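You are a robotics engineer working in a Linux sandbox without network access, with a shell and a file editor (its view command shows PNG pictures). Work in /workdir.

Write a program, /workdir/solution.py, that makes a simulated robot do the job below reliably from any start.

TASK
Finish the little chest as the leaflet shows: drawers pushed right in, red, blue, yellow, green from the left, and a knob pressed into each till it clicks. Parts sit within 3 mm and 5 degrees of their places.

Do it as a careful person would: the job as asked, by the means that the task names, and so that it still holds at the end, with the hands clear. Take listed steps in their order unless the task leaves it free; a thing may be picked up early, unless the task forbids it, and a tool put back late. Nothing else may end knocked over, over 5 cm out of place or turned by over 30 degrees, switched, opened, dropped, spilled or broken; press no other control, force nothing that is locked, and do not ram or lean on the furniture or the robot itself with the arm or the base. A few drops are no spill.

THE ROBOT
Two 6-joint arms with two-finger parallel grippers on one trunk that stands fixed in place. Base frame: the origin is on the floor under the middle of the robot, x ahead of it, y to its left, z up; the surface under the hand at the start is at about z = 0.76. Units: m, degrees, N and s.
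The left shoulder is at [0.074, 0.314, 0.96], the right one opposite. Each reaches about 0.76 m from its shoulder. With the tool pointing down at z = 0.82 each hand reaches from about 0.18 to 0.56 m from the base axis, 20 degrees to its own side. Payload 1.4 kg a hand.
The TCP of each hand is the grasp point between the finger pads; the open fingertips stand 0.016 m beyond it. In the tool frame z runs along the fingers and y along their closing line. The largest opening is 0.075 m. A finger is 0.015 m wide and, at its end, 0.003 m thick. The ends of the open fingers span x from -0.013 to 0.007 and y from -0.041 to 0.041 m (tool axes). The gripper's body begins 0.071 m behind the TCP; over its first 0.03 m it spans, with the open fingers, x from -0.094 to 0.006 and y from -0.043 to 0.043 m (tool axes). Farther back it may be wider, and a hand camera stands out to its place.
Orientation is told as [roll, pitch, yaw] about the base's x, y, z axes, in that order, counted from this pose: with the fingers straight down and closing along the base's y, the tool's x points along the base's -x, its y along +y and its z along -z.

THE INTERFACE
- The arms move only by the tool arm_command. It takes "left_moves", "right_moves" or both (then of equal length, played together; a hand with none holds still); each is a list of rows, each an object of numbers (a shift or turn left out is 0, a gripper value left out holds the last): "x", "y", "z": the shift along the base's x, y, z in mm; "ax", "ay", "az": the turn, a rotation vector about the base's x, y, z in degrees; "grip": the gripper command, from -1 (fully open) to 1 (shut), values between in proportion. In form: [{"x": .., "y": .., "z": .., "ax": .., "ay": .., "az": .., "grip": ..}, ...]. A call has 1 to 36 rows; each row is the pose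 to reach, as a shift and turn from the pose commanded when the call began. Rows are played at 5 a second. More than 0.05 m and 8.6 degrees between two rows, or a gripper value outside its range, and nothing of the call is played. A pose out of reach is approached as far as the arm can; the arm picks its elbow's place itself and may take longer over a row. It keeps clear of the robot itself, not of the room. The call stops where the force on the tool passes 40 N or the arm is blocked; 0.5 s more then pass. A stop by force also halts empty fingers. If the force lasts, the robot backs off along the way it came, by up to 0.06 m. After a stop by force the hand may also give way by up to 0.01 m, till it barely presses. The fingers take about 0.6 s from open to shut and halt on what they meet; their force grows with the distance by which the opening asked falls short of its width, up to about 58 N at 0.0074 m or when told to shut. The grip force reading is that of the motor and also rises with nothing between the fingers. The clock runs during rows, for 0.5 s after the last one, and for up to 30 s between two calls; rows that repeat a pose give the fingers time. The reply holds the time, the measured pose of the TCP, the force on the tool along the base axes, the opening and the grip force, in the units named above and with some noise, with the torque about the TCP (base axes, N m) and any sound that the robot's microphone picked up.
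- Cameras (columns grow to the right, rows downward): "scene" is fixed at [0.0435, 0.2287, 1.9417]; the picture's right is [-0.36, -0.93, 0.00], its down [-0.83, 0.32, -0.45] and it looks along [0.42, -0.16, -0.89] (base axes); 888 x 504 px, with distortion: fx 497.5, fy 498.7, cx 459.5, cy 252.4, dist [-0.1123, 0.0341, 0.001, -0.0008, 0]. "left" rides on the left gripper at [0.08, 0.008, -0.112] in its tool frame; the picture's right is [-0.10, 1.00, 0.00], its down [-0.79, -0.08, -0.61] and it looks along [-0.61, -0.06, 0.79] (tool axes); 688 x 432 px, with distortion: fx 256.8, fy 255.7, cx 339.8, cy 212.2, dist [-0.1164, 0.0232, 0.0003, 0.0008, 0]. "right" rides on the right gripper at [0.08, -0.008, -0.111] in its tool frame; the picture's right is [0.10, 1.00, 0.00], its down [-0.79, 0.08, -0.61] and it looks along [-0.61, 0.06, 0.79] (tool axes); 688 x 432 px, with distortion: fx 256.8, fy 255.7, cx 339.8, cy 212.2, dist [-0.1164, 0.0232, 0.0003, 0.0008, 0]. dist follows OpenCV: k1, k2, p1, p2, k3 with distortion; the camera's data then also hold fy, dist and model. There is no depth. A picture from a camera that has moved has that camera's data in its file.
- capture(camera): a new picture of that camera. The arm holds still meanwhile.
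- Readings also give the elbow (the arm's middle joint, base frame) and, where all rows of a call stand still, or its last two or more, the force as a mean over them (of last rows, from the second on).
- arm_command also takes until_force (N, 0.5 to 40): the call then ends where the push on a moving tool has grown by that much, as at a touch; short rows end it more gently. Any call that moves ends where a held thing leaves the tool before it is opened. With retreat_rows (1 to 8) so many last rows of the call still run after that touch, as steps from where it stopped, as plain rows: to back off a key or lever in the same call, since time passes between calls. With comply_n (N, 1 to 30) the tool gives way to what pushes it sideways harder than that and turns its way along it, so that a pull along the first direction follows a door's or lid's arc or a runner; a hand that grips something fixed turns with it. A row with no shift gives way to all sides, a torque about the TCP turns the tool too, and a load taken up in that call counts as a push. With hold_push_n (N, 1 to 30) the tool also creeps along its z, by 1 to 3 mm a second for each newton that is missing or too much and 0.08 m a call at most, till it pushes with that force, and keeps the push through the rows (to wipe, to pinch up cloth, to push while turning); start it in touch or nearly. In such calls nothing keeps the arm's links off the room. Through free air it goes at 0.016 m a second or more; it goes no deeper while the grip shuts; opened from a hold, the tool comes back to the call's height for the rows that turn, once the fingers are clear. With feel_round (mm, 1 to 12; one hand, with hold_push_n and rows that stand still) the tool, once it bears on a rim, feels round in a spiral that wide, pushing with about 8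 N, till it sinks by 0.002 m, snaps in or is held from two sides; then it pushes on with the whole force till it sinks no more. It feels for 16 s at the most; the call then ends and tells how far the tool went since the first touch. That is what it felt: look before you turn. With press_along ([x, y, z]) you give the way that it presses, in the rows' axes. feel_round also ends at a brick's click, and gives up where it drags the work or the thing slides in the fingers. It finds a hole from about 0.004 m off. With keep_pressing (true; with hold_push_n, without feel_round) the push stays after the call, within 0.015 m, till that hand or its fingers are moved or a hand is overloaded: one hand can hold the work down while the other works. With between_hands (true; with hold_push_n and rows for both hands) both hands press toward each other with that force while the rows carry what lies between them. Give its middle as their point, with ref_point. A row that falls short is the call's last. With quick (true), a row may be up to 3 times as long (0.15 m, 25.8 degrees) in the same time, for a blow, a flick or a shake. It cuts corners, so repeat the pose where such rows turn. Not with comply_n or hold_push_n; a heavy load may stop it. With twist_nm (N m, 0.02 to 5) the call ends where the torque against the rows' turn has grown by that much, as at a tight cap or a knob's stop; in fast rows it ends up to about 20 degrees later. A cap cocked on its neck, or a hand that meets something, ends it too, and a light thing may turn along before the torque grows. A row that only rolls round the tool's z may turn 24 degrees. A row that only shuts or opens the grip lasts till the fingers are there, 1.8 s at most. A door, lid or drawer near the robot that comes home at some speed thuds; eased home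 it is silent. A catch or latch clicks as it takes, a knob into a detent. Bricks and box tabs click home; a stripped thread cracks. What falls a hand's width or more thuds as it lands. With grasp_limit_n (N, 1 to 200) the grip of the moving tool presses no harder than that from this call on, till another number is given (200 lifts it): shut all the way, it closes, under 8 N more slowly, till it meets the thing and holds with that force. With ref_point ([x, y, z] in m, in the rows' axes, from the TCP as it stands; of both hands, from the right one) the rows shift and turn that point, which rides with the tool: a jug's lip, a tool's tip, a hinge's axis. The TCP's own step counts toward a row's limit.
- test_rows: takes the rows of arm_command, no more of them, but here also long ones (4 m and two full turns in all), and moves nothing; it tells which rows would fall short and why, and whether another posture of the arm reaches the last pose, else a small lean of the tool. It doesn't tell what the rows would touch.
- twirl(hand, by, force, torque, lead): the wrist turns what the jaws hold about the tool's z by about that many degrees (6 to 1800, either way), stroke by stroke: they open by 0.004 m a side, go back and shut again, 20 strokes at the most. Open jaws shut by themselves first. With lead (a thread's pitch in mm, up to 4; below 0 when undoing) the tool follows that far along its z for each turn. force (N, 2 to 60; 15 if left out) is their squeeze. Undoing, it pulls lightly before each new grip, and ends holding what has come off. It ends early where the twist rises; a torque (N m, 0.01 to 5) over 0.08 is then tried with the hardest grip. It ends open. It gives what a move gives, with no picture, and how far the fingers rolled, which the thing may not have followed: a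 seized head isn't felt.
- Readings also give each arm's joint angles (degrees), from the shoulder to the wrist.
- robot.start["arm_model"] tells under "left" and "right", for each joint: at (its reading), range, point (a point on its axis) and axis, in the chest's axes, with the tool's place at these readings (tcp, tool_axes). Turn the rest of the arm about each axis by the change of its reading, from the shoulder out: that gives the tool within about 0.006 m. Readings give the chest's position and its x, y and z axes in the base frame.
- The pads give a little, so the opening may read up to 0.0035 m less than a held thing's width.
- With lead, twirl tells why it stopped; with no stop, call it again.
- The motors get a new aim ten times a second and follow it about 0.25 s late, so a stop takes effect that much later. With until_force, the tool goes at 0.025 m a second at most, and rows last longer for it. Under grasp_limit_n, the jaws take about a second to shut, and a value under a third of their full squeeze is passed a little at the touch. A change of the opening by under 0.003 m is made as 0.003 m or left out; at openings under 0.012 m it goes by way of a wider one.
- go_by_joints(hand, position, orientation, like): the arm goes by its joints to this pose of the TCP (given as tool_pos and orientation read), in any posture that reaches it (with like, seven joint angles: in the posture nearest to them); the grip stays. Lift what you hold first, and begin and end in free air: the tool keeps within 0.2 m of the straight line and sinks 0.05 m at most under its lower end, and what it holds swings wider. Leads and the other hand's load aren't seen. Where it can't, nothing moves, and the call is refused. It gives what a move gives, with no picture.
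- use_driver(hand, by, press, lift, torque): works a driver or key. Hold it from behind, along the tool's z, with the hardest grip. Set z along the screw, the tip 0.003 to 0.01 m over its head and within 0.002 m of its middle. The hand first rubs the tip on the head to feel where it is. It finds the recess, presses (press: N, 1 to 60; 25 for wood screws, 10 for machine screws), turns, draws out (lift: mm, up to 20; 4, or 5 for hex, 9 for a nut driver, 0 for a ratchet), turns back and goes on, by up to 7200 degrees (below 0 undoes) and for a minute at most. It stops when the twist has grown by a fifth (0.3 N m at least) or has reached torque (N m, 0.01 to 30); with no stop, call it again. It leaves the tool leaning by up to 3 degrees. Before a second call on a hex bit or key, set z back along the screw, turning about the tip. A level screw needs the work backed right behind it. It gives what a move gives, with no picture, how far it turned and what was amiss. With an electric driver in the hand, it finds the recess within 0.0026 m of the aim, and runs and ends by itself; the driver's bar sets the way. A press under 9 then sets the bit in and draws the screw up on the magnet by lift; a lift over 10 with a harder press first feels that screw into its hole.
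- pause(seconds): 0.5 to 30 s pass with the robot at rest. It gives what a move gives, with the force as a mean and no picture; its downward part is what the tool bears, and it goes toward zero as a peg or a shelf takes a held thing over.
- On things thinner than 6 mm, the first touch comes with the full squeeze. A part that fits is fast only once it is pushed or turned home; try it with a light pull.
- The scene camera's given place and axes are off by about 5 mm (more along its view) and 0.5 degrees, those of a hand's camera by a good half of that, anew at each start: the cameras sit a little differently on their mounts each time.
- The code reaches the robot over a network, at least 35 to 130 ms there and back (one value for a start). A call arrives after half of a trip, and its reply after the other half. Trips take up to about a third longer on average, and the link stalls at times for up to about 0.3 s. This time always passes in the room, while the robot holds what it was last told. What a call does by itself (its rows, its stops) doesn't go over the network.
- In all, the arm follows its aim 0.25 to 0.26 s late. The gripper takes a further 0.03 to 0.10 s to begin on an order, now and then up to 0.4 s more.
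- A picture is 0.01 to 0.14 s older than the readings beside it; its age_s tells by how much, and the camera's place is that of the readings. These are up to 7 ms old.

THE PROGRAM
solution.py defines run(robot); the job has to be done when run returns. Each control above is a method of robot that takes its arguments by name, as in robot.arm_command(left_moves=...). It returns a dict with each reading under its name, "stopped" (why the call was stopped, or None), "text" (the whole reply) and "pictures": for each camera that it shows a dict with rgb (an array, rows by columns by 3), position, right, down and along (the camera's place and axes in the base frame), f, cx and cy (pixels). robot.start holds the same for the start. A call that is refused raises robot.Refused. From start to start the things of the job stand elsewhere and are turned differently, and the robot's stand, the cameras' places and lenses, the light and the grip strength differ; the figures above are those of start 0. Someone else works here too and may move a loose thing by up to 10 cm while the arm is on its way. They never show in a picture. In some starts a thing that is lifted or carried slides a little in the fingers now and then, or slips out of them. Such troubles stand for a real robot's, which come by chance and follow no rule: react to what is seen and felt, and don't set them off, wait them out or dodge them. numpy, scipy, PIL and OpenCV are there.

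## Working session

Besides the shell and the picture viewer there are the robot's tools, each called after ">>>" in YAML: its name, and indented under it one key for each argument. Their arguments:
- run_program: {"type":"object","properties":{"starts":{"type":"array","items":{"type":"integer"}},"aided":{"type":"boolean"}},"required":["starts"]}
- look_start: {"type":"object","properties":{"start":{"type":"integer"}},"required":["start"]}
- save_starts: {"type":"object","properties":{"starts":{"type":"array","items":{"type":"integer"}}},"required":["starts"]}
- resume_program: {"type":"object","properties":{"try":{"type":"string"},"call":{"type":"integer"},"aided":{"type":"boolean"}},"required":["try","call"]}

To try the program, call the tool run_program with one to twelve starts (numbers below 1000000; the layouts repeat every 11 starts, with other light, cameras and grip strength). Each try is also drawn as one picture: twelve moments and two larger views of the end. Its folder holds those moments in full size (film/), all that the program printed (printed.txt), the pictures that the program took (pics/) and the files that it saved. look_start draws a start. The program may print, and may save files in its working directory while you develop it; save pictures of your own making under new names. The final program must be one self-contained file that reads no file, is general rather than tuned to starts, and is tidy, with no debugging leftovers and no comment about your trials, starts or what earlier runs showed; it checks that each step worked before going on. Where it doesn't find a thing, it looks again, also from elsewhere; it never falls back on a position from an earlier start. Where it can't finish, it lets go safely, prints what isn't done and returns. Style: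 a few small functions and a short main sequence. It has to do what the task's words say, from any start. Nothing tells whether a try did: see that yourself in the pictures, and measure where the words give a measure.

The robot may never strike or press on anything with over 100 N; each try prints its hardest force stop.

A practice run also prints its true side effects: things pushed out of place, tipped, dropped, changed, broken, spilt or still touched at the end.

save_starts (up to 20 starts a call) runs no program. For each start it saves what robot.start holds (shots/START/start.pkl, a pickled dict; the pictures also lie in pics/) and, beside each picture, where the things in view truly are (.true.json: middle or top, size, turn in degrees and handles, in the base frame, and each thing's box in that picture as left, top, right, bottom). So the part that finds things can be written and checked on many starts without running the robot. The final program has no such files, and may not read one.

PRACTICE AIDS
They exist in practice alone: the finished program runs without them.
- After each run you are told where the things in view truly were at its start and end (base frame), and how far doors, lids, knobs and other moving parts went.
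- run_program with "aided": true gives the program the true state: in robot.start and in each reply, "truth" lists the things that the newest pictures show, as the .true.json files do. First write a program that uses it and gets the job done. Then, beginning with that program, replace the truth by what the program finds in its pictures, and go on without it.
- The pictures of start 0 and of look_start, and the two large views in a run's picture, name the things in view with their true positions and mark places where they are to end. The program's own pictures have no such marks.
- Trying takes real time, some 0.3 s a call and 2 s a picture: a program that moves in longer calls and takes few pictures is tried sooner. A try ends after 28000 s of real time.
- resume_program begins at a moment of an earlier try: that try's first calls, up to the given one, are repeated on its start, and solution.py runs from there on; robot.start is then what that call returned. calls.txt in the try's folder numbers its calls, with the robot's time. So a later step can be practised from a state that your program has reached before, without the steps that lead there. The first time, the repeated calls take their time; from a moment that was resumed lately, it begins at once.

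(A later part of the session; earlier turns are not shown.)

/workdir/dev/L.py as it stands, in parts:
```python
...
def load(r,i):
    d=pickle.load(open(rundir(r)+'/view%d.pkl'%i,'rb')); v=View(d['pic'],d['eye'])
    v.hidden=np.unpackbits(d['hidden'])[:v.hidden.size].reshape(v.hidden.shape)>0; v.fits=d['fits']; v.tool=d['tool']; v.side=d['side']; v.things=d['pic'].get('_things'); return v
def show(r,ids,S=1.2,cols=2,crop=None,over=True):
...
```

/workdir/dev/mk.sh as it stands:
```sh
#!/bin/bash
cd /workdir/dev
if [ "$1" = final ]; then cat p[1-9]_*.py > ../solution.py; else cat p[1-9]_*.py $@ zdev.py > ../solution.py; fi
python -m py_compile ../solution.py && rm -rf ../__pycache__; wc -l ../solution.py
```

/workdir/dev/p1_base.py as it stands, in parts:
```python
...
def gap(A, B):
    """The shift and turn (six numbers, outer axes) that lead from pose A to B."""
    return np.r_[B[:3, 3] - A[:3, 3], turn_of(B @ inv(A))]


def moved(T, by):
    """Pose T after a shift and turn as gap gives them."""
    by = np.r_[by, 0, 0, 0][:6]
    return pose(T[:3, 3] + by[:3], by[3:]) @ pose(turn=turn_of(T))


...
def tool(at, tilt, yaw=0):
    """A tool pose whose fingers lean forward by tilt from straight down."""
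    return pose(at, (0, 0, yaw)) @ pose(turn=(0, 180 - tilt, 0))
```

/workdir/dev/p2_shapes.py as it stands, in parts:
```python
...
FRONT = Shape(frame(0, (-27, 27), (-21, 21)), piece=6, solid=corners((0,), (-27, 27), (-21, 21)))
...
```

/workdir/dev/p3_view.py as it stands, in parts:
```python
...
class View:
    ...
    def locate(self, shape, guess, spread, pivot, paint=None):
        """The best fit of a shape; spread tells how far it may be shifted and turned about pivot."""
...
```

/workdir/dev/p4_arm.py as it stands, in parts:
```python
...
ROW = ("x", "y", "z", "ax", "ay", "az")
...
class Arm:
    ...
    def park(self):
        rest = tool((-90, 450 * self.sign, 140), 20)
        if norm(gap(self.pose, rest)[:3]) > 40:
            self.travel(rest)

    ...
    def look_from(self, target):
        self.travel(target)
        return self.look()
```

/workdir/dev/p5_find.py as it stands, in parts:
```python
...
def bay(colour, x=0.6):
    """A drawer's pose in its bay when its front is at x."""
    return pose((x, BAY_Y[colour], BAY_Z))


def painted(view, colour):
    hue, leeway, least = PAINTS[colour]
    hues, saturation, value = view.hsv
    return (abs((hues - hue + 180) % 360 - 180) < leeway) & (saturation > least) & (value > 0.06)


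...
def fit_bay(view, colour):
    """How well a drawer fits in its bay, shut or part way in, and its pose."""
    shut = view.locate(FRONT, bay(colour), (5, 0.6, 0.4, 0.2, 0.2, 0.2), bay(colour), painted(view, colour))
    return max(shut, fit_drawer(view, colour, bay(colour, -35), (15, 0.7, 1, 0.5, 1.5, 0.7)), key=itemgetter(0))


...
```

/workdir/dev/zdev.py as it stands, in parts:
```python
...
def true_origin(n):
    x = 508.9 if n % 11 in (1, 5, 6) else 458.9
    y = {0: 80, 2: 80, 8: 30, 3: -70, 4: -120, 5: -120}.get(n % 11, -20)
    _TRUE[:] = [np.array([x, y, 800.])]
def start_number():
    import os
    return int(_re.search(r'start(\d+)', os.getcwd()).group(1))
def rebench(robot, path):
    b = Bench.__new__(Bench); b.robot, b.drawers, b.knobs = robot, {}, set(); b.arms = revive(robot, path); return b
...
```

View /workdir/v/a.png

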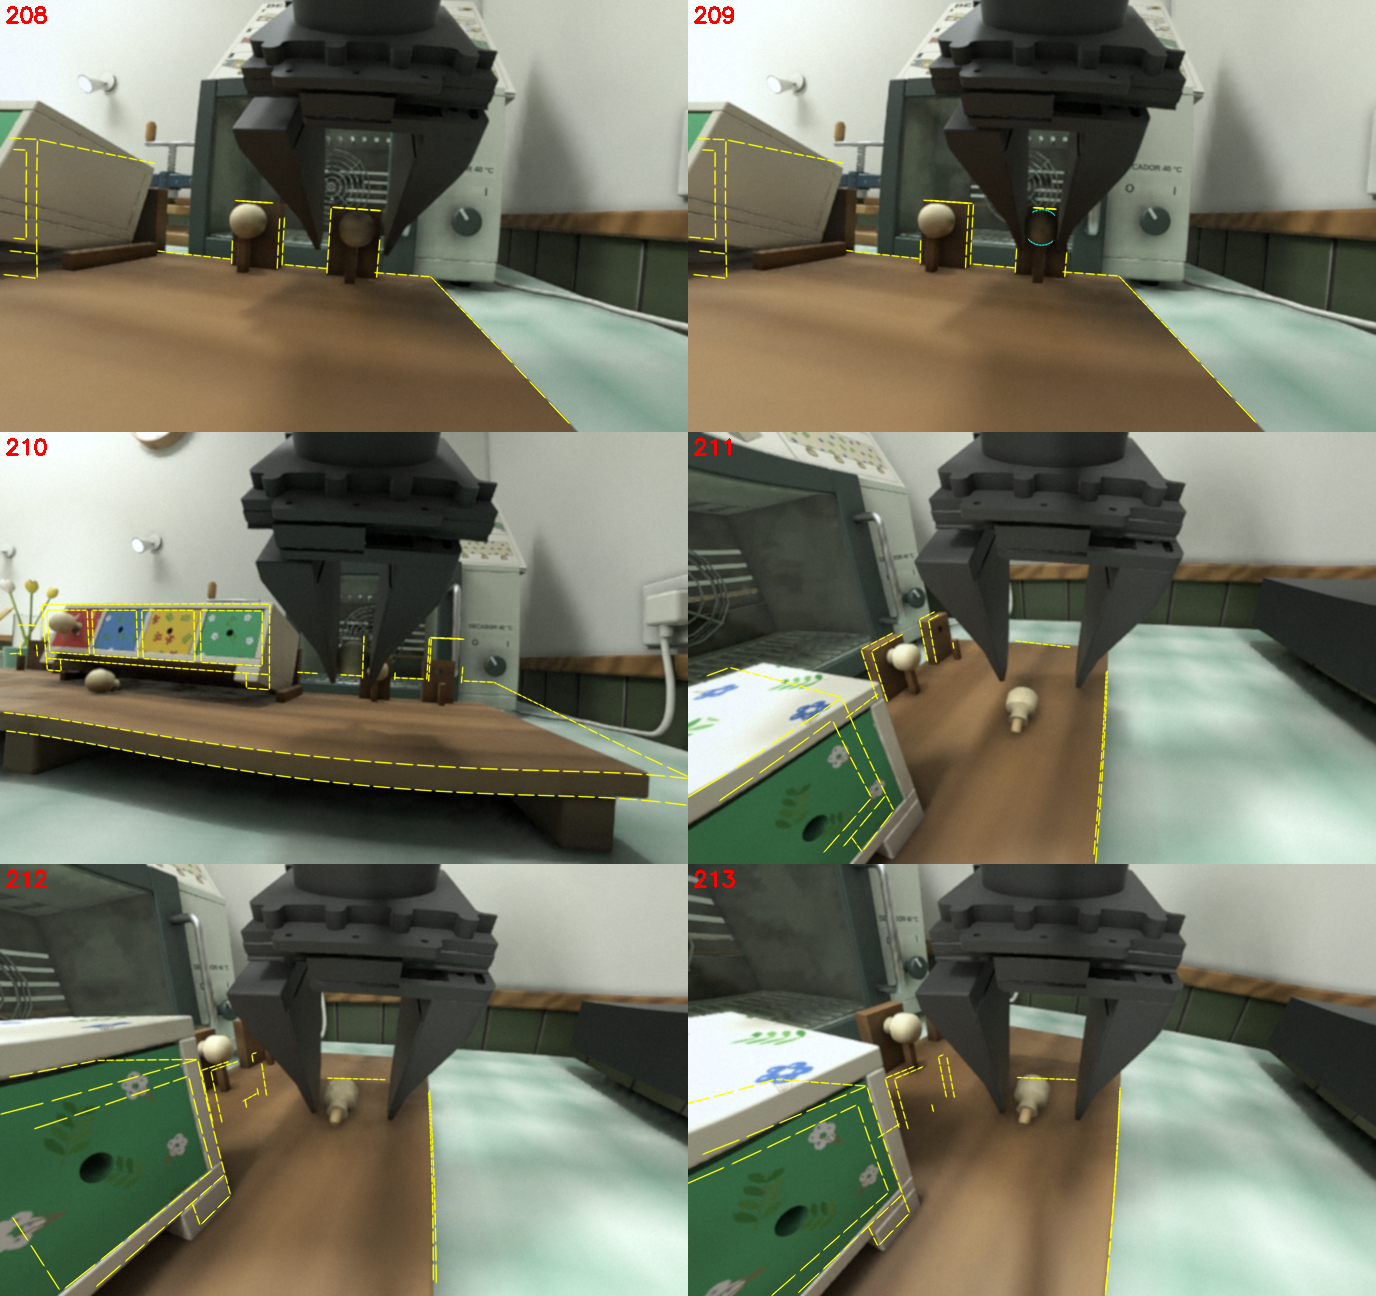

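```bash
cd /workdir/dev; R=$(ls -d /workdir/runs/021*); awk '/view158 /{p=1} p{print} /view166 /{exit}' $R/log.txt | grep -v '   miss' | cut -c1-170; echo ......;  awk '/view184 /{p=1} p{print} /view193 /{exit}' $R/log.txt | grep -v '   miss' | cut -c1-170
```

```text
  #386 view158 l q0.95 [-134.7  328.0   50.4 | -0.4 -14.8   0.5] moved by [-1.  -1.3  0.3 -0.   0.4  0.2]
  #387 t908 l n13 [-132.6  199.3   52.0 |  0.2 -15.0  -0.3] w74.9 F[-0.2  0.5  1.3]   
  #388 view159 l q0.93 [-131.9  199.9   53.1 |  0.9 -15.8  -0.4] moved by [ 0.6  0.6  1.2  0.6 -0.8  0.1]
    = fit_loose_knob (0.72, [-121.7  199.3  -30.0 |  2.1  21.9 -11.0])
< search_knob [-121.7  199.3  -30.0 |  2.1  21.9 -11.0]
> stance_for (left, [-121.7  199.3  -30.0 |  2.1  21.9 -11.0], (((0, 72.60), (-125.40, 125.40), (12.20, 66.90)), ((42, 76), (194, 226), (0, 44)), ((42, 76), (259, 291), (
< stance_for [-121.7  199.3  -30.0 |  2.1  21.9 -11.0]
  #389 t913 l n14 [-144.7  204.5    2.1 |  0.0 -27.9 -11.3] w39.9 F[-0.6 -0.9  1.9]   
  #390 view160 l q0.90 [-145.2  204.0    0.7 |  0.3 -28.3 -10.8] moved by [-0.5 -0.5 -1.4  0.2 -0.4  0.6]
    = fit_head (0.61, [-121.4  198.5  -30.0 |  2.1  21.9 -11.0])
> take_knob (left, [-121.4  198.5  -28.5 |  2.1  21.9 -11.0])
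  #391 t915 l n5 [-127.3  200.2  -19.9 | -0.1 -28.1 -10.6] w39.9 F[-4.6  0.8  4.1]   
  #392 view161 l q0.87 [-127.2  200.0  -19.7 | -0.1 -28.1 -10.6] moved by [ 0.2 -0.2  0.1 -0.   0.1 -0. ]
  #393 t917 l n3 [-127.5  199.3  -19.5 | -0.1 -28.2 -11.4] w39.9 F[ 2.9 -1.4 -0.9]   
  #394 view162 l q0.87 [-127.5  199.3  -19.8 | -0.3 -28.2 -11.3] moved by [ 0.  -0.  -0.3 -0.1  0.1 -0. ]
  #395 t919 l n2 [-127.6  199.1  -19.9 | -0.3 -28.1 -11.4] w19.1 F[ 1.1 -0.1 -0.7]   
  #396 t922 l n10 [ -63.6  201.6   52.7 |  0.4 -28.0  -0.2] w19.1 F[-3.6  0.8  0.1]   
> insert_knob (left, blue)
  #397 t925 l n16 [ -64.3   29.7   40.8 | -0.8 -49.9  -0.3] w19.1 F[-2.1  3.5  0.6]   
  #398 view163 l q0.87 [ -64.0   30.9   41.0 |  0.4 -50.5  -0.8] moved by [ 0.3  1.2  0.3  0.8 -0.6  0.4]
    = see_held [ -55.4   30.9   35.8 |  0.4  -0.5  -0.1]
line miss [28.9 -0.3  6.  -0.4  0.5  0.1]
  #399 t927 l n3 [ -34.5   32.1   46.9 | -0.1 -50.1  -0.1] w19.1 F[-2.1  1.   0.7]   
  #400 view164 l q0.82 [ -34.8   31.1   47.2 | -0.0 -49.9  -0.1] moved by [-0.4 -0.9  0.3  0.   0.2  0. ]
    = see_held [ -26.5   31.2   41.9 |  0.1   0.2   0.3]
line miss [ 0.  -0.7  0.2 -0.1 -0.2 -0.3]
  #401 t933 l n24 [ -26.8   31.5   41.5 |  1.7 -48.3  -2.0] w19.1 F[-5.8  2.   0.5]   
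  #402 view165 l q0.81 [ -27.5   31.2   41.7 |  1.7 -48.2  -2.3] moved by [-0.7 -0.3  0.2  0.   0.1 -0.2]
    = see_held [ -19.5   31.3   36.1 |  1.3   1.8  -0.5]
depth 3.4474505311761448
  #403 t935 l n4 [ -41.9   30.2   43.3 | -0.1 -49.7  -0.3] w19.1 F[ 2.3 -0.1 -1. ]   
  #404 view166 l q0.83 [ -41.2   30.4   42.8 |  0.1 -49.9  -0.4] moved by [ 0.8  0.2 -0.5  0.1 -0.1  0. ]
......
  #440 view184 l q0.79 [ -36.0   29.9   40.6 |  0.2 -48.9  -1.3] moved by [-0.2 -0.6  0.1  0.1  0.1 -0.1]
    = see_held [ -31.4   30.3   35.4 |  0.3   1.2  -0.7]
line miss [ 4.9  0.6  4.4 -0.3 -1.2  0.7]
  #441 t984 l n3 [ -35.9   30.4   40.8 |  0.3 -48.9  -1.4] w18.8 F[-3.4 -1.  -1.6]   
  #442 view185 l q0.78 [ -35.8   30.0   40.8 |  0.4 -48.8  -1.5] moved by [ 0.  -0.4 -0.   0.1  0.1 -0.1]
    = see_held [ -31.6   30.4   35.5 |  0.4   1.2  -0.7]
line miss [ 5.1  0.5  4.3 -0.4 -1.2  0.7]
  #443 t986 l n3 [ -34.9   30.1   40.8 |  0.1 -49.1  -0.9] w18.8 F[-1.7 -1.3 -2. ]   
  #444 view186 l q0.76 [ -34.7   30.0   40.7 |  0.2 -48.9  -1.1] moved by [ 0.3 -0.1 -0.1  0.1  0.1 -0.1]
    = see_held [ -30.6   30.4   35.5 |  0.3   1.1  -0.5]
line miss [ 4.1  0.4  4.3 -0.3 -1.1  0.5]
  #445 t992 l n24 [ -22.6   30.5   38.1 |  2.1 -48.5  -2.7] w18.5 F[-10.1   1.5   1.7]   
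  #446 view187 l q0.80 [ -23.1   30.1   39.2 |  2.1 -48.8  -2.8] moved by [-0.5 -0.4  1.1 -0.  -0.3 -0.1]
    = see_held [ -19.3   30.6   34.1 |  1.5   1.2  -0.7]
depth 3.6846688299275314
  #447 t994 l n4 [ -30.9   30.1   41.9 |  0.1 -51.1  -0.2] w18.5 F[ 2.4 -1.8 -4.3]   
  #448 view188 l q0.62 [ -30.2   29.2   41.2 |  0.2 -51.3  -0.0] moved by [ 0.7 -0.9 -0.7  0.1 -0.2  0.3]
    = see_held [ -26.4   29.7   36.1 |  0.2  -1.2   0.6]
line miss [-0.1  3.7  6.7 -0.2  1.2 -0.6]
  #449 t997 l n3 [ -31.6   30.0   45.6 | -1.0 -49.4  -0.2] w18.5 F[-0.6 -1.  -5.4]   
  #450 view189 l q0.58 [ -26.5   31.1   41.6 | -1.8 -49.1  -0.5] moved by [ 5.1  1.1 -4.  -0.5  0.3 -0.9]
    = see_held [ -23.1   31.4   36.4 | -1.0   1.0  -1.4]
line miss [-3.4  2.8  7.3  1.  -1.   1.4]
  #451 t999 l n3 [ -30.0   33.2   49.1 | -0.9 -49.9   0.2] w18.5 F[ 3.4 -4.2 -5.3]   
  #452 view190 l q0.55 [ -26.6   31.7   44.7 |  0.7 -45.6   0.2] moved by [ 3.3 -1.5 -4.5  1.   4.3  1.2]
    = see_held [ -23.4   32.2   39.1 |  0.6   4.4   1.1]
line miss [-3.   0.9  6.  -0.6 -4.4 -1.1]
  #453 t1001 l n3 [ -30.2   33.1   46.0 | -0.6 -49.6  -0.2] w18.5 F[ 3.3 -4.4 -5.6]   
  #454 view191 l q0.53 [ -34.3   29.8   41.2 | -0.8 -54.5   0.4] moved by [-4.1 -3.3 -4.7 -0.2 -4.8  0.4]
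    = see_held [ -30.6   30.2   36.3 | -0.4  -4.4   0.2]
line miss [ 4.2  3.3  5.2  0.4  4.4 -0.2]
  #455 t1004 l n3 [ -31.3   29.9   50.8 | -0.7 -50.4  -0.2] w18.5 F[-1.6 -2.8 -6. ]   
  #456 view192 l q0.41 [ -28.6   31.7   45.7 | -1.5 -46.7   0.3] moved by [ 2.8  1.8 -5.1 -0.5  3.7 -0.1]
    = see_held [ -25.5   32.1   40.2 | -0.9   3.4  -0.4]
line miss [-1.   1.7  4.5  0.9 -3.4  0.4]
  #457 t1010 l n24 [ -17.7   31.0   48.0 | -0.8 -46.3  -0.7] w18.5 F[-8.3  0.1  0.2]   
  #458 view193 l q0.43 [ -34.3   34.9   40.8 | -0.7 -53.7  -2.3] moved by [-16.6   3.9  -7.3  -0.1  -7.3  -1.4]
```

```bash
cd /workdir/dev; python -c "
from L import *
show('021',[160,162,164,187,188,192],S=1.0,cols=2)"
```

```text
(no output)
```

View /workdir/v/a.png

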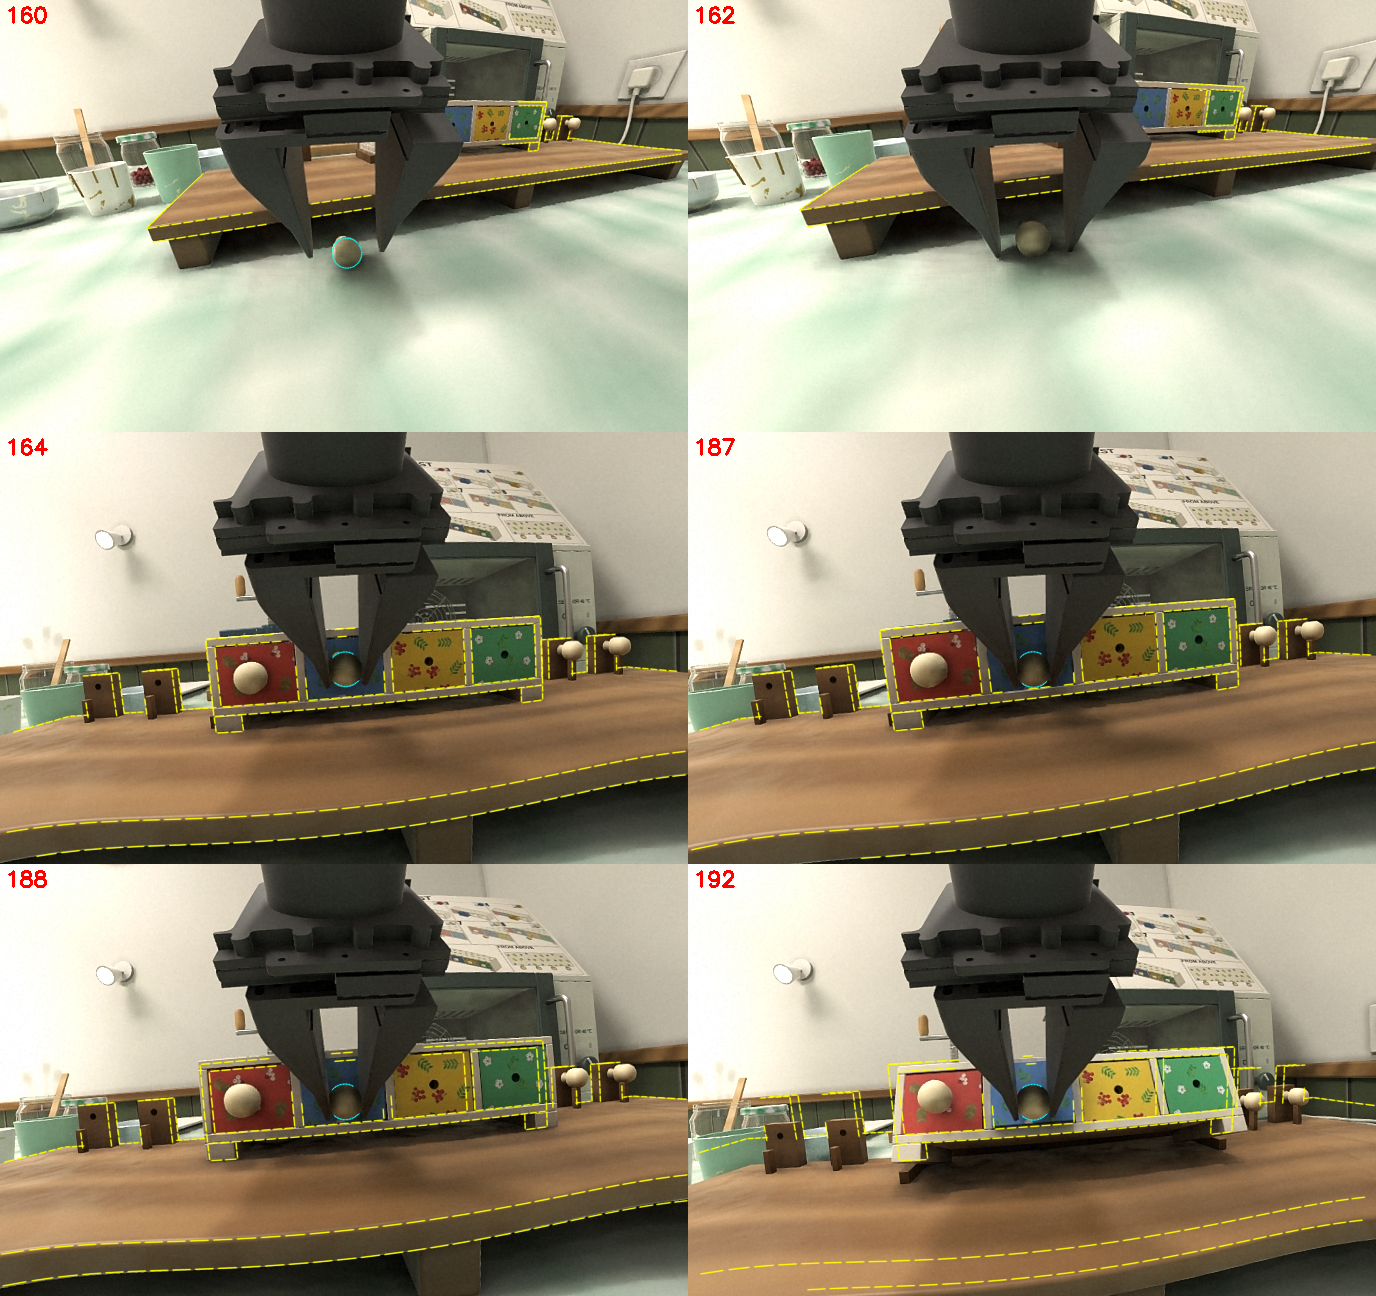

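```bash
cd /workdir/dev; R=$(ls -d /workdir/runs/021*); awk '/view165 /{p=1} p{print} /view184 /{exit}' $R/log.txt | grep -v '   miss\|line miss' | sed 's/moved by.*//; s/  */ /g' | cut -c1-120; python - <<'E'
from L import *
show('021',[166,172,178,181,184,186],S=3.0,cols=3,crop=(270,190,420,290),over=False)
E
```

```text
 #402 view165 l q0.81 [ -27.5 31.2 41.7 | 1.7 -48.2 -2.3] 
 = see_held [ -19.5 31.3 36.1 | 1.3 1.8 -0.5]
depth 3.4474505311761448
 #403 t935 l n4 [ -41.9 30.2 43.3 | -0.1 -49.7 -0.3] w19.1 F[ 2.3 -0.1 -1. ] 
 #404 view166 l q0.83 [ -41.2 30.4 42.8 | 0.1 -49.9 -0.4] 
 = see_held [ -33.2 30.5 37.5 | 0.2 0.2 0.1]
 #405 t937 l n3 [ -34.0 30.6 47.1 | -0.1 -50.4 -0.3] w19.1 F[-0.9 0.5 -0.8] 
 #406 view167 l q0.82 [ -34.3 30.2 48.0 | -0.2 -50.5 -0.2] 
 = see_held [ -26.5 30.3 42.7 | -0.0 -0.4 0.1]
 #407 t943 l n24 [ -27.0 31.2 41.8 | 1.6 -48.0 -2.4] w19.1 F[-4.9 -0.1 2.7] 
 #408 view168 l q0.82 [ -27.5 30.8 41.8 | 1.7 -47.9 -2.8] 
 = see_held [ -20.2 30.9 36.2 | 1.3 2.2 -1.0]
depth 2.7957823470613477
 #409 t944 l n4 [ -40.3 31.0 44.2 | -0.3 -49.8 -0.3] w19.1 F[ 1.8 -1.2 -1.6] 
 #410 view169 l q0.83 [ -39.3 31.2 43.9 | -0.1 -49.9 -0.4] 
 = see_held [ -32.0 31.3 38.6 | 0.0 0.2 -0.0]
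 #411 t946 l n3 [ -34.5 30.9 47.8 | -0.3 -50.1 -0.1] w19.1 F[-0.8 0.5 -1.2] 
 #412 view170 l q0.82 [ -34.5 30.7 48.2 | -0.2 -50.1 -0.1] 
 = see_held [ -27.4 30.9 42.9 | -0.0 -0.0 0.2]
 #413 t952 l n24 [ -26.6 31.2 42.2 | 1.7 -47.6 -2.3] w19.1 F[-3.9 -0.3 1.9] 
 #414 view171 l q0.83 [ -27.3 30.5 42.8 | 1.6 -47.6 -2.6] 
 = see_held [ -20.5 30.7 37.1 | 1.2 2.4 -0.9]
depth 2.512577593610544
 #415 t954 l n3 [ -38.1 29.8 45.1 | 0.0 -49.8 -0.4] w19.1 F[ 2.1 -1.9 -0.7] 
 #416 view172 l q0.83 [ -37.3 30.3 45.1 | 0.2 -49.9 -0.4] 
 = see_held [ -30.5 30.6 39.7 | 0.2 0.2 0.2]
 #417 t956 l n3 [ -34.4 33.1 45.2 | 0.0 -50.2 -0.1] w19.1 F[-1.2 0.5 -2.3] 
 #418 view173 l q0.82 [ -34.3 33.0 45.4 | -0.0 -50.2 -0.1] 
 = see_held [ -27.7 33.4 39.9 | 0.1 -0.1 0.4]
 #419 t957 l n3 [ -34.2 32.8 45.6 | -0.2 -49.8 -0.2] w19.1 F[-0.3 1. -1. ] 
 #420 view174 l q0.82 [ -33.8 32.4 46.0 | -0.1 -49.9 -0.3] 
 = see_held [ -27.5 32.7 40.6 | 0.0 0.2 0.0]
 #421 t959 l n3 [ -33.1 31.6 46.8 | -0.4 -50.0 -0.1] w19.1 F[-1.6 0.5 -1.9] 
 #422 view175 l q0.82 [ -32.6 31.3 47.3 | -0.4 -50.1 -0.1] 
 = see_held [ -26.4 31.6 41.9 | -0.2 0.0 0.1]
 #423 t965 l n24 [ -26.9 32.6 40.4 | 1.3 -47.4 -2.5] w18.8 F[-7.8 1.1 2. ] 
 #424 view176 l q0.81 [ -27.4 31.5 41.2 | 1.3 -47.4 -2.8] 
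 = see_held [ -21.6 31.8 35.6 | 1.0 2.6 -1.4]
depth 1.3739110677196322
 #425 t966 l n3 [ -38.9 31.5 44.4 | 0.1 -49.7 -0.5] w18.8 F[ 3. -2.4 -0.8] 
 #426 view177 l q0.83 [ -37.9 31.9 44.1 | 0.2 -49.8 -0.5] 
 = see_held [ -32.1 32.2 38.9 | 0.2 0.2 0.1]
 #427 t968 l n3 [ -31.4 27.7 49.3 | -0.7 -50.4 0.2] w18.8 F[-1.8 0. 1.3] 
 #428 view178 l q0.82 [ -31.4 27.0 50.2 | -0.8 -50.5 0.2] 
 = see_held [ -25.7 27.3 44.9 | -0.4 -0.4 0.1]
 #429 t970 l n3 [ -34.1 31.2 44.0 | 0.3 -49.7 -0.3] w18.8 F[-1.3 0.9 0.3] 
 #430 view179 l q0.82 [ -33.6 31.1 44.7 | 0.3 -49.7 -0.5] 
 = see_held [ -28.2 31.5 39.4 | 0.3 0.3 0.2]
 #431 t972 l n3 [ -31.1 29.0 47.2 | -0.4 -50.3 -0.0] w18.8 F[-1.2 0.5 0.4] 
 #432 view180 l q0.82 [ -31.4 28.9 47.1 | -0.3 -50.2 -0.2] 
 = see_held [ -26.1 29.3 41.8 | -0.1 -0.2 0.0]
 #433 t978 l n24 [ -22.5 30.2 39.2 | 1.4 -48.2 -2.0] w18.8 F[-5.7 1. 1.4] 
 #434 view181 l q0.80 [ -23.0 29.2 39.3 | 1.4 -48.0 -2.2] 
 = see_held [ -18.0 29.7 33.8 | 1.1 2.0 -0.7]
depth 5.017677550555362
 #435 t979 l n4 [ -39.5 29.0 40.2 | -0.4 -49.4 -0.3] w18.8 F[ 2.3 -1.3 -0.8] 
 #436 view182 l q0.81 [ -38.5 29.2 40.1 | -0.2 -49.5 -0.4] 
 = see_held [ -33.5 29.6 34.8 | -0.0 0.5 -0.1]
 #437 t981 l n3 [ -37.1 30.4 40.0 | -0.1 -48.8 -0.7] w18.8 F[-2. 1.3 -0.1] 
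 #438 view183 l q0.80 [ -37.2 29.7 40.6 | -0.3 -48.8 -0.7] 
 = see_held [ -32.5 30.0 35.4 | -0.1 1.3 -0.4]
 #439 t983 l n3 [ -35.8 30.5 40.5 | 0.1 -48.9 -1.1] w18.8 F[-3.3 1.9 -0.8] 
 #440 view184 l q0.79 [ -36.0 29.9 40.6 | 0.2 -48.9 -1.3] 
```

View /workdir/v/a.png

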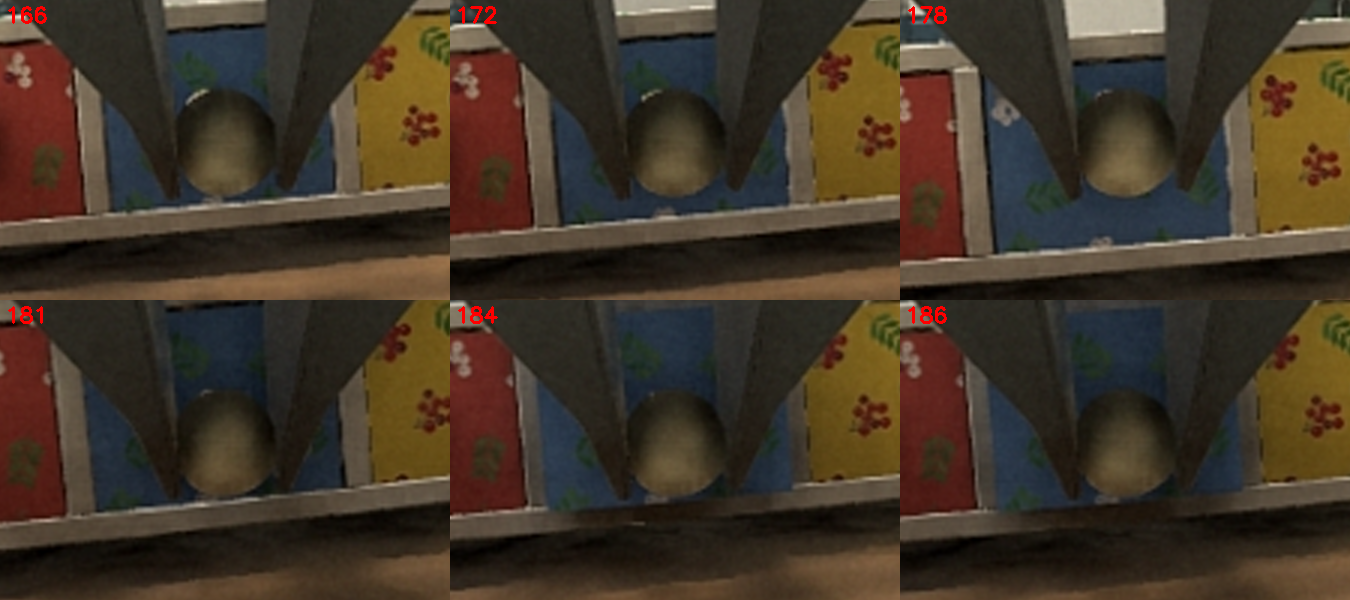

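```bash
cd /workdir/dev; grep -rh "short" /workdir/runs/*/printed.txt /workdir/runs/01[0-9]*/log.txt | cut -c1-330 | grep -v '^  #' | sort | uniq -c | sort -rn | head -8; echo; for r in /workdir/runs/01[5-9]* /workdir/runs/020*; do echo -n "$(basename $r): "; grep -h '^depth' $r/log.txt | awk '{printf "%.1f ", $2}'; echo; done; cat sl.py | head -20; python sl.py 016 2>/dev/null | head -20
```

```text
      1 ['stopped', 'text', 'right hand would fall short', 'pictures']
      1 (-45, -200, 18, 28, -110) [ 24.  40.  89.  72. 110. 118.] 81.2 right hand would fall short: row 1, 2 (row 1: joint 6 at its end (1 is at the shoulder); short by 0.026 m and 27.0 degrees; no clear posture reaches the last pose from here)
      1 (-220, -30, -23, 28, 0) [ 66.  25. 124.  18. 115.  64.] 0.0 right hand would fall short: row 2 (row 2: the arm would meet the robot's body; short by 0.029 m and 0.0 degrees; no clear posture reaches the last pose from here; it does with the tool turned by [0.0, 15.0, 0.0] degrees about the base axes)
      1 (-170, -30, -23, 28, 0) [ 59.  29. 119.  17. 114.  56.] 0.0 right hand would fall short: row 2 (row 2: the arm would meet the robot's body; short by 0.029 m and 0.0 degrees; no clear posture reaches the last pose from here; it does with the tool turned by [0.0, 15.0, 0.0] degrees about the base axes)
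      1 (-135, -230, -23, 50, 0) [ 32.  13. 169. -47. 114.  22.] 0.0 right hand would fall short: row 2 (row 2: the arm would meet the robot's body; short by 0.08 m and 0.0 degrees; no clear posture reaches the last pose from here; it does with the tool turned by [-7.0, -11.0, -8.0] degrees about the base axes)
      1 (-135, -113, -23, 50, 0) [ 54.  21. 148. -23. 128.  42.] 0.0 right hand would fall short: row 2 (row 2: the arm would meet the robot's body; short by 0.079 m and 0.0 degrees; no clear posture reaches the last pose from here; it does with the tool turned by [7.0, -11.0, 8.0] degrees about the base axes)
      1 (-130, -100, -22, 28, -70) [ 47.  37. 104.  52. 115. 118.] 8.6 right hand would fall short: row 1, 2 (row 1: joint 6 at its end (1 is at the shoulder); short by 0.003 m and 3.0 degrees; no clear posture reaches the last pose from here; it does with the tool turned by [7.0, 12.0, -5.0] degrees about the base axes)

015_start5: 10.9 12.2 10.3 11.6 8.8 9.1 9.5 8.9 
016_start10: 4.6 10.3 5.2 11.1 13.2 11.9 8.4 9.9 10.2 9.3 
016_start12: 13.1 4.6 12.6 1.1 13.0 13.9 8.5 8.6 3.5 10.2 8.7 
016_start14: 4.3 8.0 11.3 11.0 8.3 7.8 9.5 10.3 2.3 9.2 
016_start16: 10.4 11.0 12.5 -1.1 9.8 2.3 2.4 9.2 
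016_start2: 10.9 12.8 11.2 0.6 5.0 11.9 2.0 8.9 2.2 2.2 
016_start4: 12.5 10.7 14.6 7.5 9.0 9.2 9.7 9.3 
016_start6: 11.0 9.2 11.2 11.8 1.9 8.6 9.3 9.1 8.7 
016_start8: 13.4 12.1 14.1 14.7 8.7 9.5 8.0 8.8 
017_start8: 
018_start8: 
019_start8: 10.1 9.9 9.1 
020_start8: 
import sys,re,glob,numpy as np
num=lambda s:np.array(re.findall(r'-?\d+\.?\d*',s),float)
for R in [d for a in sys.argv[1:] for d in sorted(glob.glob('/workdir/runs/%s*'%a))]:
    out=''
    for l in open(R+'/log.txt'):
        m=re.search(r'view(\d+)',l)
        if m: v=m.group(1)
        if l.startswith('< take_') and '[' in l: h=num(l[l.index('['):])[:6]; on=1
        elif l.startswith('> take_'): on=0
        elif '= see_held' in l and on:
            n=num(l[l.index('['):])[:6]
            if abs(n-h)[:3].max()>1.3 or abs(n-h)[4]>2.5: out+=' %s v%s %s'%(l[15:19],v,(n-h).round(1)[[0,1,2,4]])
            h=n
    print(R.split('/')[-1],out)
016_start10 
016_start12  draw v9 [ 0.  -0.5 -0.1  3.4]
016_start14 
016_start16  draw v27 [ 0.3  0.  -1.7 -0.1]
016_start2 
016_start4  draw v21 [ 0.8 -0.3 -0.1  3.1]
016_start6 
016_start8 
```

```bash
cd /workdir/dev; for r in /workdir/runs/01[5-9]* /workdir/runs/020*; do echo -n "$(basename $r): "; grep -o 'view[0-9]* [lr] q[0-9.]*' $r/log.txt | awk '{print substr($3,2)}' | sort -n | awk '{a[NR]=$1} END{print "n",NR,"min",a[1],a[2],a[3],"med",a[int(NR/2)]}'; done; cat kl.py
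```

```text
015_start5: n 76 min 0.69 0.72 0.74 med 0.83
016_start10: n 71 min 0.74 0.75 0.77 med 0.83
016_start12: n 98 min 0.56 0.63 0.64 med 0.77
016_start14: n 69 min 0.68 0.71 0.72 med 0.81
016_start16: n 57 min 0.69 0.69 0.70 med 0.84
016_start2: n 72 min 0.66 0.69 0.74 med 0.80
016_start4: n 71 min 0.66 0.69 0.73 med 0.81
016_start6: n 71 min 0.71 0.75 0.75 med 0.83
016_start8: n 62 min 0.66 0.66 0.67 med 0.81
017_start8: n 32 min 0.65 0.68 0.69 med 0.82
018_start8: n 29 min 0.66 0.67 0.68 med 0.82
019_start8: n 224 min 0.66 0.67 0.67 med 0.80
020_start8: n 0 min    med 
import sys,re,glob
num=lambda s:re.findall(r'-?\d+\.?\d*',s)
for R in [d for a in sys.argv[1:] for d in sorted(glob.glob('/workdir/runs/%s*'%a))]:
    out='== '+R.split('/')[-1]; n=0
    for l in open(R+'/log.txt'):
        l=l.rstrip()
        if re.search(r' view\d',l): view=re.search(r'view(\d+)',l).group(1)
        m=re.search(r'#(\d+) t(\d+) .* w(\d+\.\d) F\[(.*?)\]',l)
        if m:
            call,t,w,F=m.groups(); F=num(F); k=k+1 if 'k' in dir() else 0
            if 'snap' in l: out+=' snap%d(%s,%s)'%(k,F[0],F[2])
            elif 'heard' in l or 'stopped' in l: out+=' #%s<%s>'%(call,l[l.index(']',l.index('F['))+1:].strip()[:70])
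        if l.startswith('> insert_'): out+='\n %s %s %s v%s:'%(l[9:10],l.split('(')[1][0],l.split(', ')[1][:3],view); n=0
        elif l.startswith('line miss'): last=num(l)[1:3]; n+=1
        elif l.startswith('depth'): out+=' [n%d %s>%.1f]'%(n,','.join(last),float(l.split()[1])); n=0; k=0
        elif l.startswith('< press False'): out+=' NOSNAP'
        elif l.startswith('! '):
            if l.split(' ',2)[2]!=globals().get('prev'): out+=' !#%s v%s %s'%(call,view,l.split(' ',2)[2])
            prev=l.split(' ',2)[2]
        elif l.startswith('Traceback'): out+=' TRACEBACK'
        if not l.startswith('! '): prev=None
    print(out,'\n t',t,'calls',call)
```

```bash
cd /workdir/dev; python - <<'E'
from L import *
for i in [163,164,166,169,172,177,181,182,183,184,186,187]:
    v=load('021',i); q,T=fit_bay(v,'blue'); 
    s=v.locate(FRONT, bay('blue'), (5, 0.6, 0.4, 0.2, 0.2, 0.2), bay('blue'), painted(v, 'blue'))
    s2=v.locate(FRONT, bay('blue',-6), (6, 0.6, 0.4, 0.2, 0.2, 0.2), bay('blue'), painted(v, 'blue'))
    print(i,'%.2f'%q,T[:3,3],' front %.2f'%s[0],s[1][:3,3],' front2 %.2f'%s2[0],s2[1][:3,3])
E
```

```text
163 0.28 [ 1.8 30.5 39.3]  front 0.28 [ 1.8 30.5 39.3]  front2 0.18 [-5.5 30.7 39.2]
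164 0.58 [ 1.6 30.4 39.3]  front 0.58 [ 1.6 30.4 39.3]  front2 0.60 [ 0.8 30.2 39.4]
166 0.32 [ 1.5 30.6 39.3]  front 0.32 [ 1.5 30.6 39.3]  front2 0.32 [ 0.7 30.5 39.3]
169 0.42 [ 1.8 30.4 39.3]  front 0.42 [ 1.8 30.4 39.3]  front2 0.42 [ 1.1 30.3 39.3]
172 0.52 [ 1.8 30.2 39.3]  front 0.52 [ 1.8 30.2 39.3]  front2 0.52 [ 1.2 30.2 39.3]
177 0.36 [ 1.6 30.6 39.3]  front 0.36 [ 1.6 30.6 39.3]  front2 0.36 [ 0.9 30.6 39.4]
181 0.47 [ 0.3 30.9 39.4]  front 0.47 [ 0.3 30.9 39.4]  front2 0.33 [-2.8 30.8 39.3]
182 0.27 [-15.4  30.8  40.5]  front 0.02 [ 0.3 30.6 39.3]  front2 0.15 [-8.6 30.6 39.3]
183 0.29 [-14.   31.   40.8]  front 0.00 [ 0.5 30.6 39.3]  front2 0.14 [-7.  30.6 39.3]
184 0.28 [-13.2  31.   40.8]  front 0.11 [-3.3 30.6 39.2]  front2 0.17 [-6.1 30.6 39.3]
186 0.26 [-11.7  31.   40.9]  front 0.16 [-2.7 30.6 39.2]  front2 0.22 [-5.2 30.6 39.3]
187 0.30 [ 1.1 30.7 39.4]  front 0.30 [ 1.1 30.7 39.4]  front2 0.31 [-1.3 30.8 39.4]
```

```bash
cd /workdir/dev; cat > x7.py <<'E'


def run(robot):
    n = start_number(); true_origin(n)
    bench = rebench(robot, '/workdir/runs/016_start%d/start.pkl' % n)
    arm = bench.arms[0]; bench.arms[1].park()
    arm.look_from(tool((-120, 200, 120), 10)); arm.look_from(tool((-132, 200, 50), 15))
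    for target in (tool((-132.7, 199, -23.5), 50, 2), tool((-132.7, 199, -23.5), 40, 2), tool((-132.7, 199, -23.5), 28, 2)):
        row = dict(zip(ROW, gap(arm.reading, arm.chest @ moved(target, -arm.offset)).tolist()))
        up = dict(row, z=row['z'] + 90); half = {k: v / 2 for k, v in row.items()}
        for rows in ([row], [half, row], [up, row]):
            r = robot.test_rows(left_moves=rows); print(len(rows), r['text'][:260], '|', [k for k in r])
E
./mk.sh x7.py
```

```text
1162 ../solution.py
```

>>> resume_program:
  try: "016_start8"
  call: 97

```text
start 8: the program ran to its end; ended at 238 s after 15 calls; force stops 0; side effects: none; picture: runs/022_start8/film.png
truly, at the start (base frame, m): red drawer middle [0.418, -0.17, 0.821], turned -90.0 degrees; blue drawer middle [0.418, -0.255, 0.821], turned -90.0 degrees; yellow drawer middle [0.418, 0.23, 0.821], turned -90.0 degrees; green drawer middle [0.418, 0.315, 0.821], turned -90.0 degrees; drawer knob middle [0.518, 0.305, 0.832], turned -90.0 degrees; drawer knob middle [0.518, 0.24, 0.832], turned -90.0 degrees; drawer knob middle [0.518, -0.18, 0.832], turned -90.0 degrees; drawer knob middle [0.518, -0.245, 0.832], turned -90.0 degrees; mixing cup middle [0.582, 0.408, 0.795], turned -90.0 degrees; drying box knob middle [0.644, -0.354, 0.84], turned to -35.0 degrees (shut -35.0, open 35.0); paint cup middle [0.57, 0.5, 0.79], turned -90.0 degrees; drying box door middle [0.651, -0.176, 0.887], turned to 0.0 degrees (shut 0.0, open 110.0); chest work board middle [0.455, 0.03, 0.805], turned -90.0 degrees; small chest middle [0.495, 0.03, 0.834], turned -90.0 degrees; drying box plug middle [0.57, -0.548, 0.92], turned -180.0 degrees; drying box cord middle [0.622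, -0.49, 0.791]
truly, at the end (base frame, m): red drawer middle [0.493, 0.123, 0.839], turned -90.0 degrees; blue drawer middle [0.493, 0.061, 0.839], turned -90.0 degrees; yellow drawer middle [0.493, 0.0, 0.839], turned -90.0 degrees; green drawer middle [0.493, -0.061, 0.839], turned -90.0 degrees; drawer knob middle [0.518, 0.304, 0.832], turned -86.0 degrees; drawer knob middle [0.518, 0.239, 0.832], turned -86.0 degrees; drawer knob middle [0.518, -0.181, 0.832], turned -86.0 degrees; drawer knob middle [0.518, -0.246, 0.832], turned -86.0 degrees; drying box plug middle [0.57, -0.548, 0.92], turned -180.0 degrees; chest work board middle [0.455, 0.03, 0.805], turned -90.0 degrees; small chest middle [0.496, 0.03, 0.834], turned -90.0 degrees; drying box cord middle [0.622, -0.49, 0.791]; drying box knob middle [0.644, -0.354, 0.84], turned to -35.0 degrees (shut -35.0, open 35.0); mixing cup middle [0.582, 0.408, 0.795], turned -90.0 degrees; paint cup middle [0.57, 0.5, 0.79], turned -90.0 degrees; drying box door middle [0.651, -0.176, 0.887], turned to 0.0 degrees (shut 0.0, open 110.0)
truly, parts that move: drying box knob turns from -35 (shut) to 35 (open) degrees: -35 at the start, -35 to -35 on the way, -35 at the end; drying box door turns from 0 (shut) to 110 (open) degrees: 0 at the start, 0 to 0 on the way, 0 at the end
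1 every row is in reach | ['stopped', 'text', 'every row is in reach', 'pictures']
2 every row is in reach | ['stopped', 'text', 'every row is in reach', 'pictures']
2 every row is in reach | ['stopped', 'text', 'every row is in reach', 'pictures']
1 every row is in reach | ['stopped', 'text', 'every row is in reach', 'pictures']
2 every row is in reach | ['stopped', 'text', 'every row is in reach', 'pictures']
2 every row is in reach | ['stopped', 'text', 'every row is in reach', 'pictures']
1 every row is in reach | ['stopped', 'text', 'every row is in reach', 'pictures']
2 every row is in reach | ['stopped', 'text', 'every row is in reach', 'pictures']
2 every row is in reach | ['stopped', 'text', 'every row is in reach', 'pictures']
```

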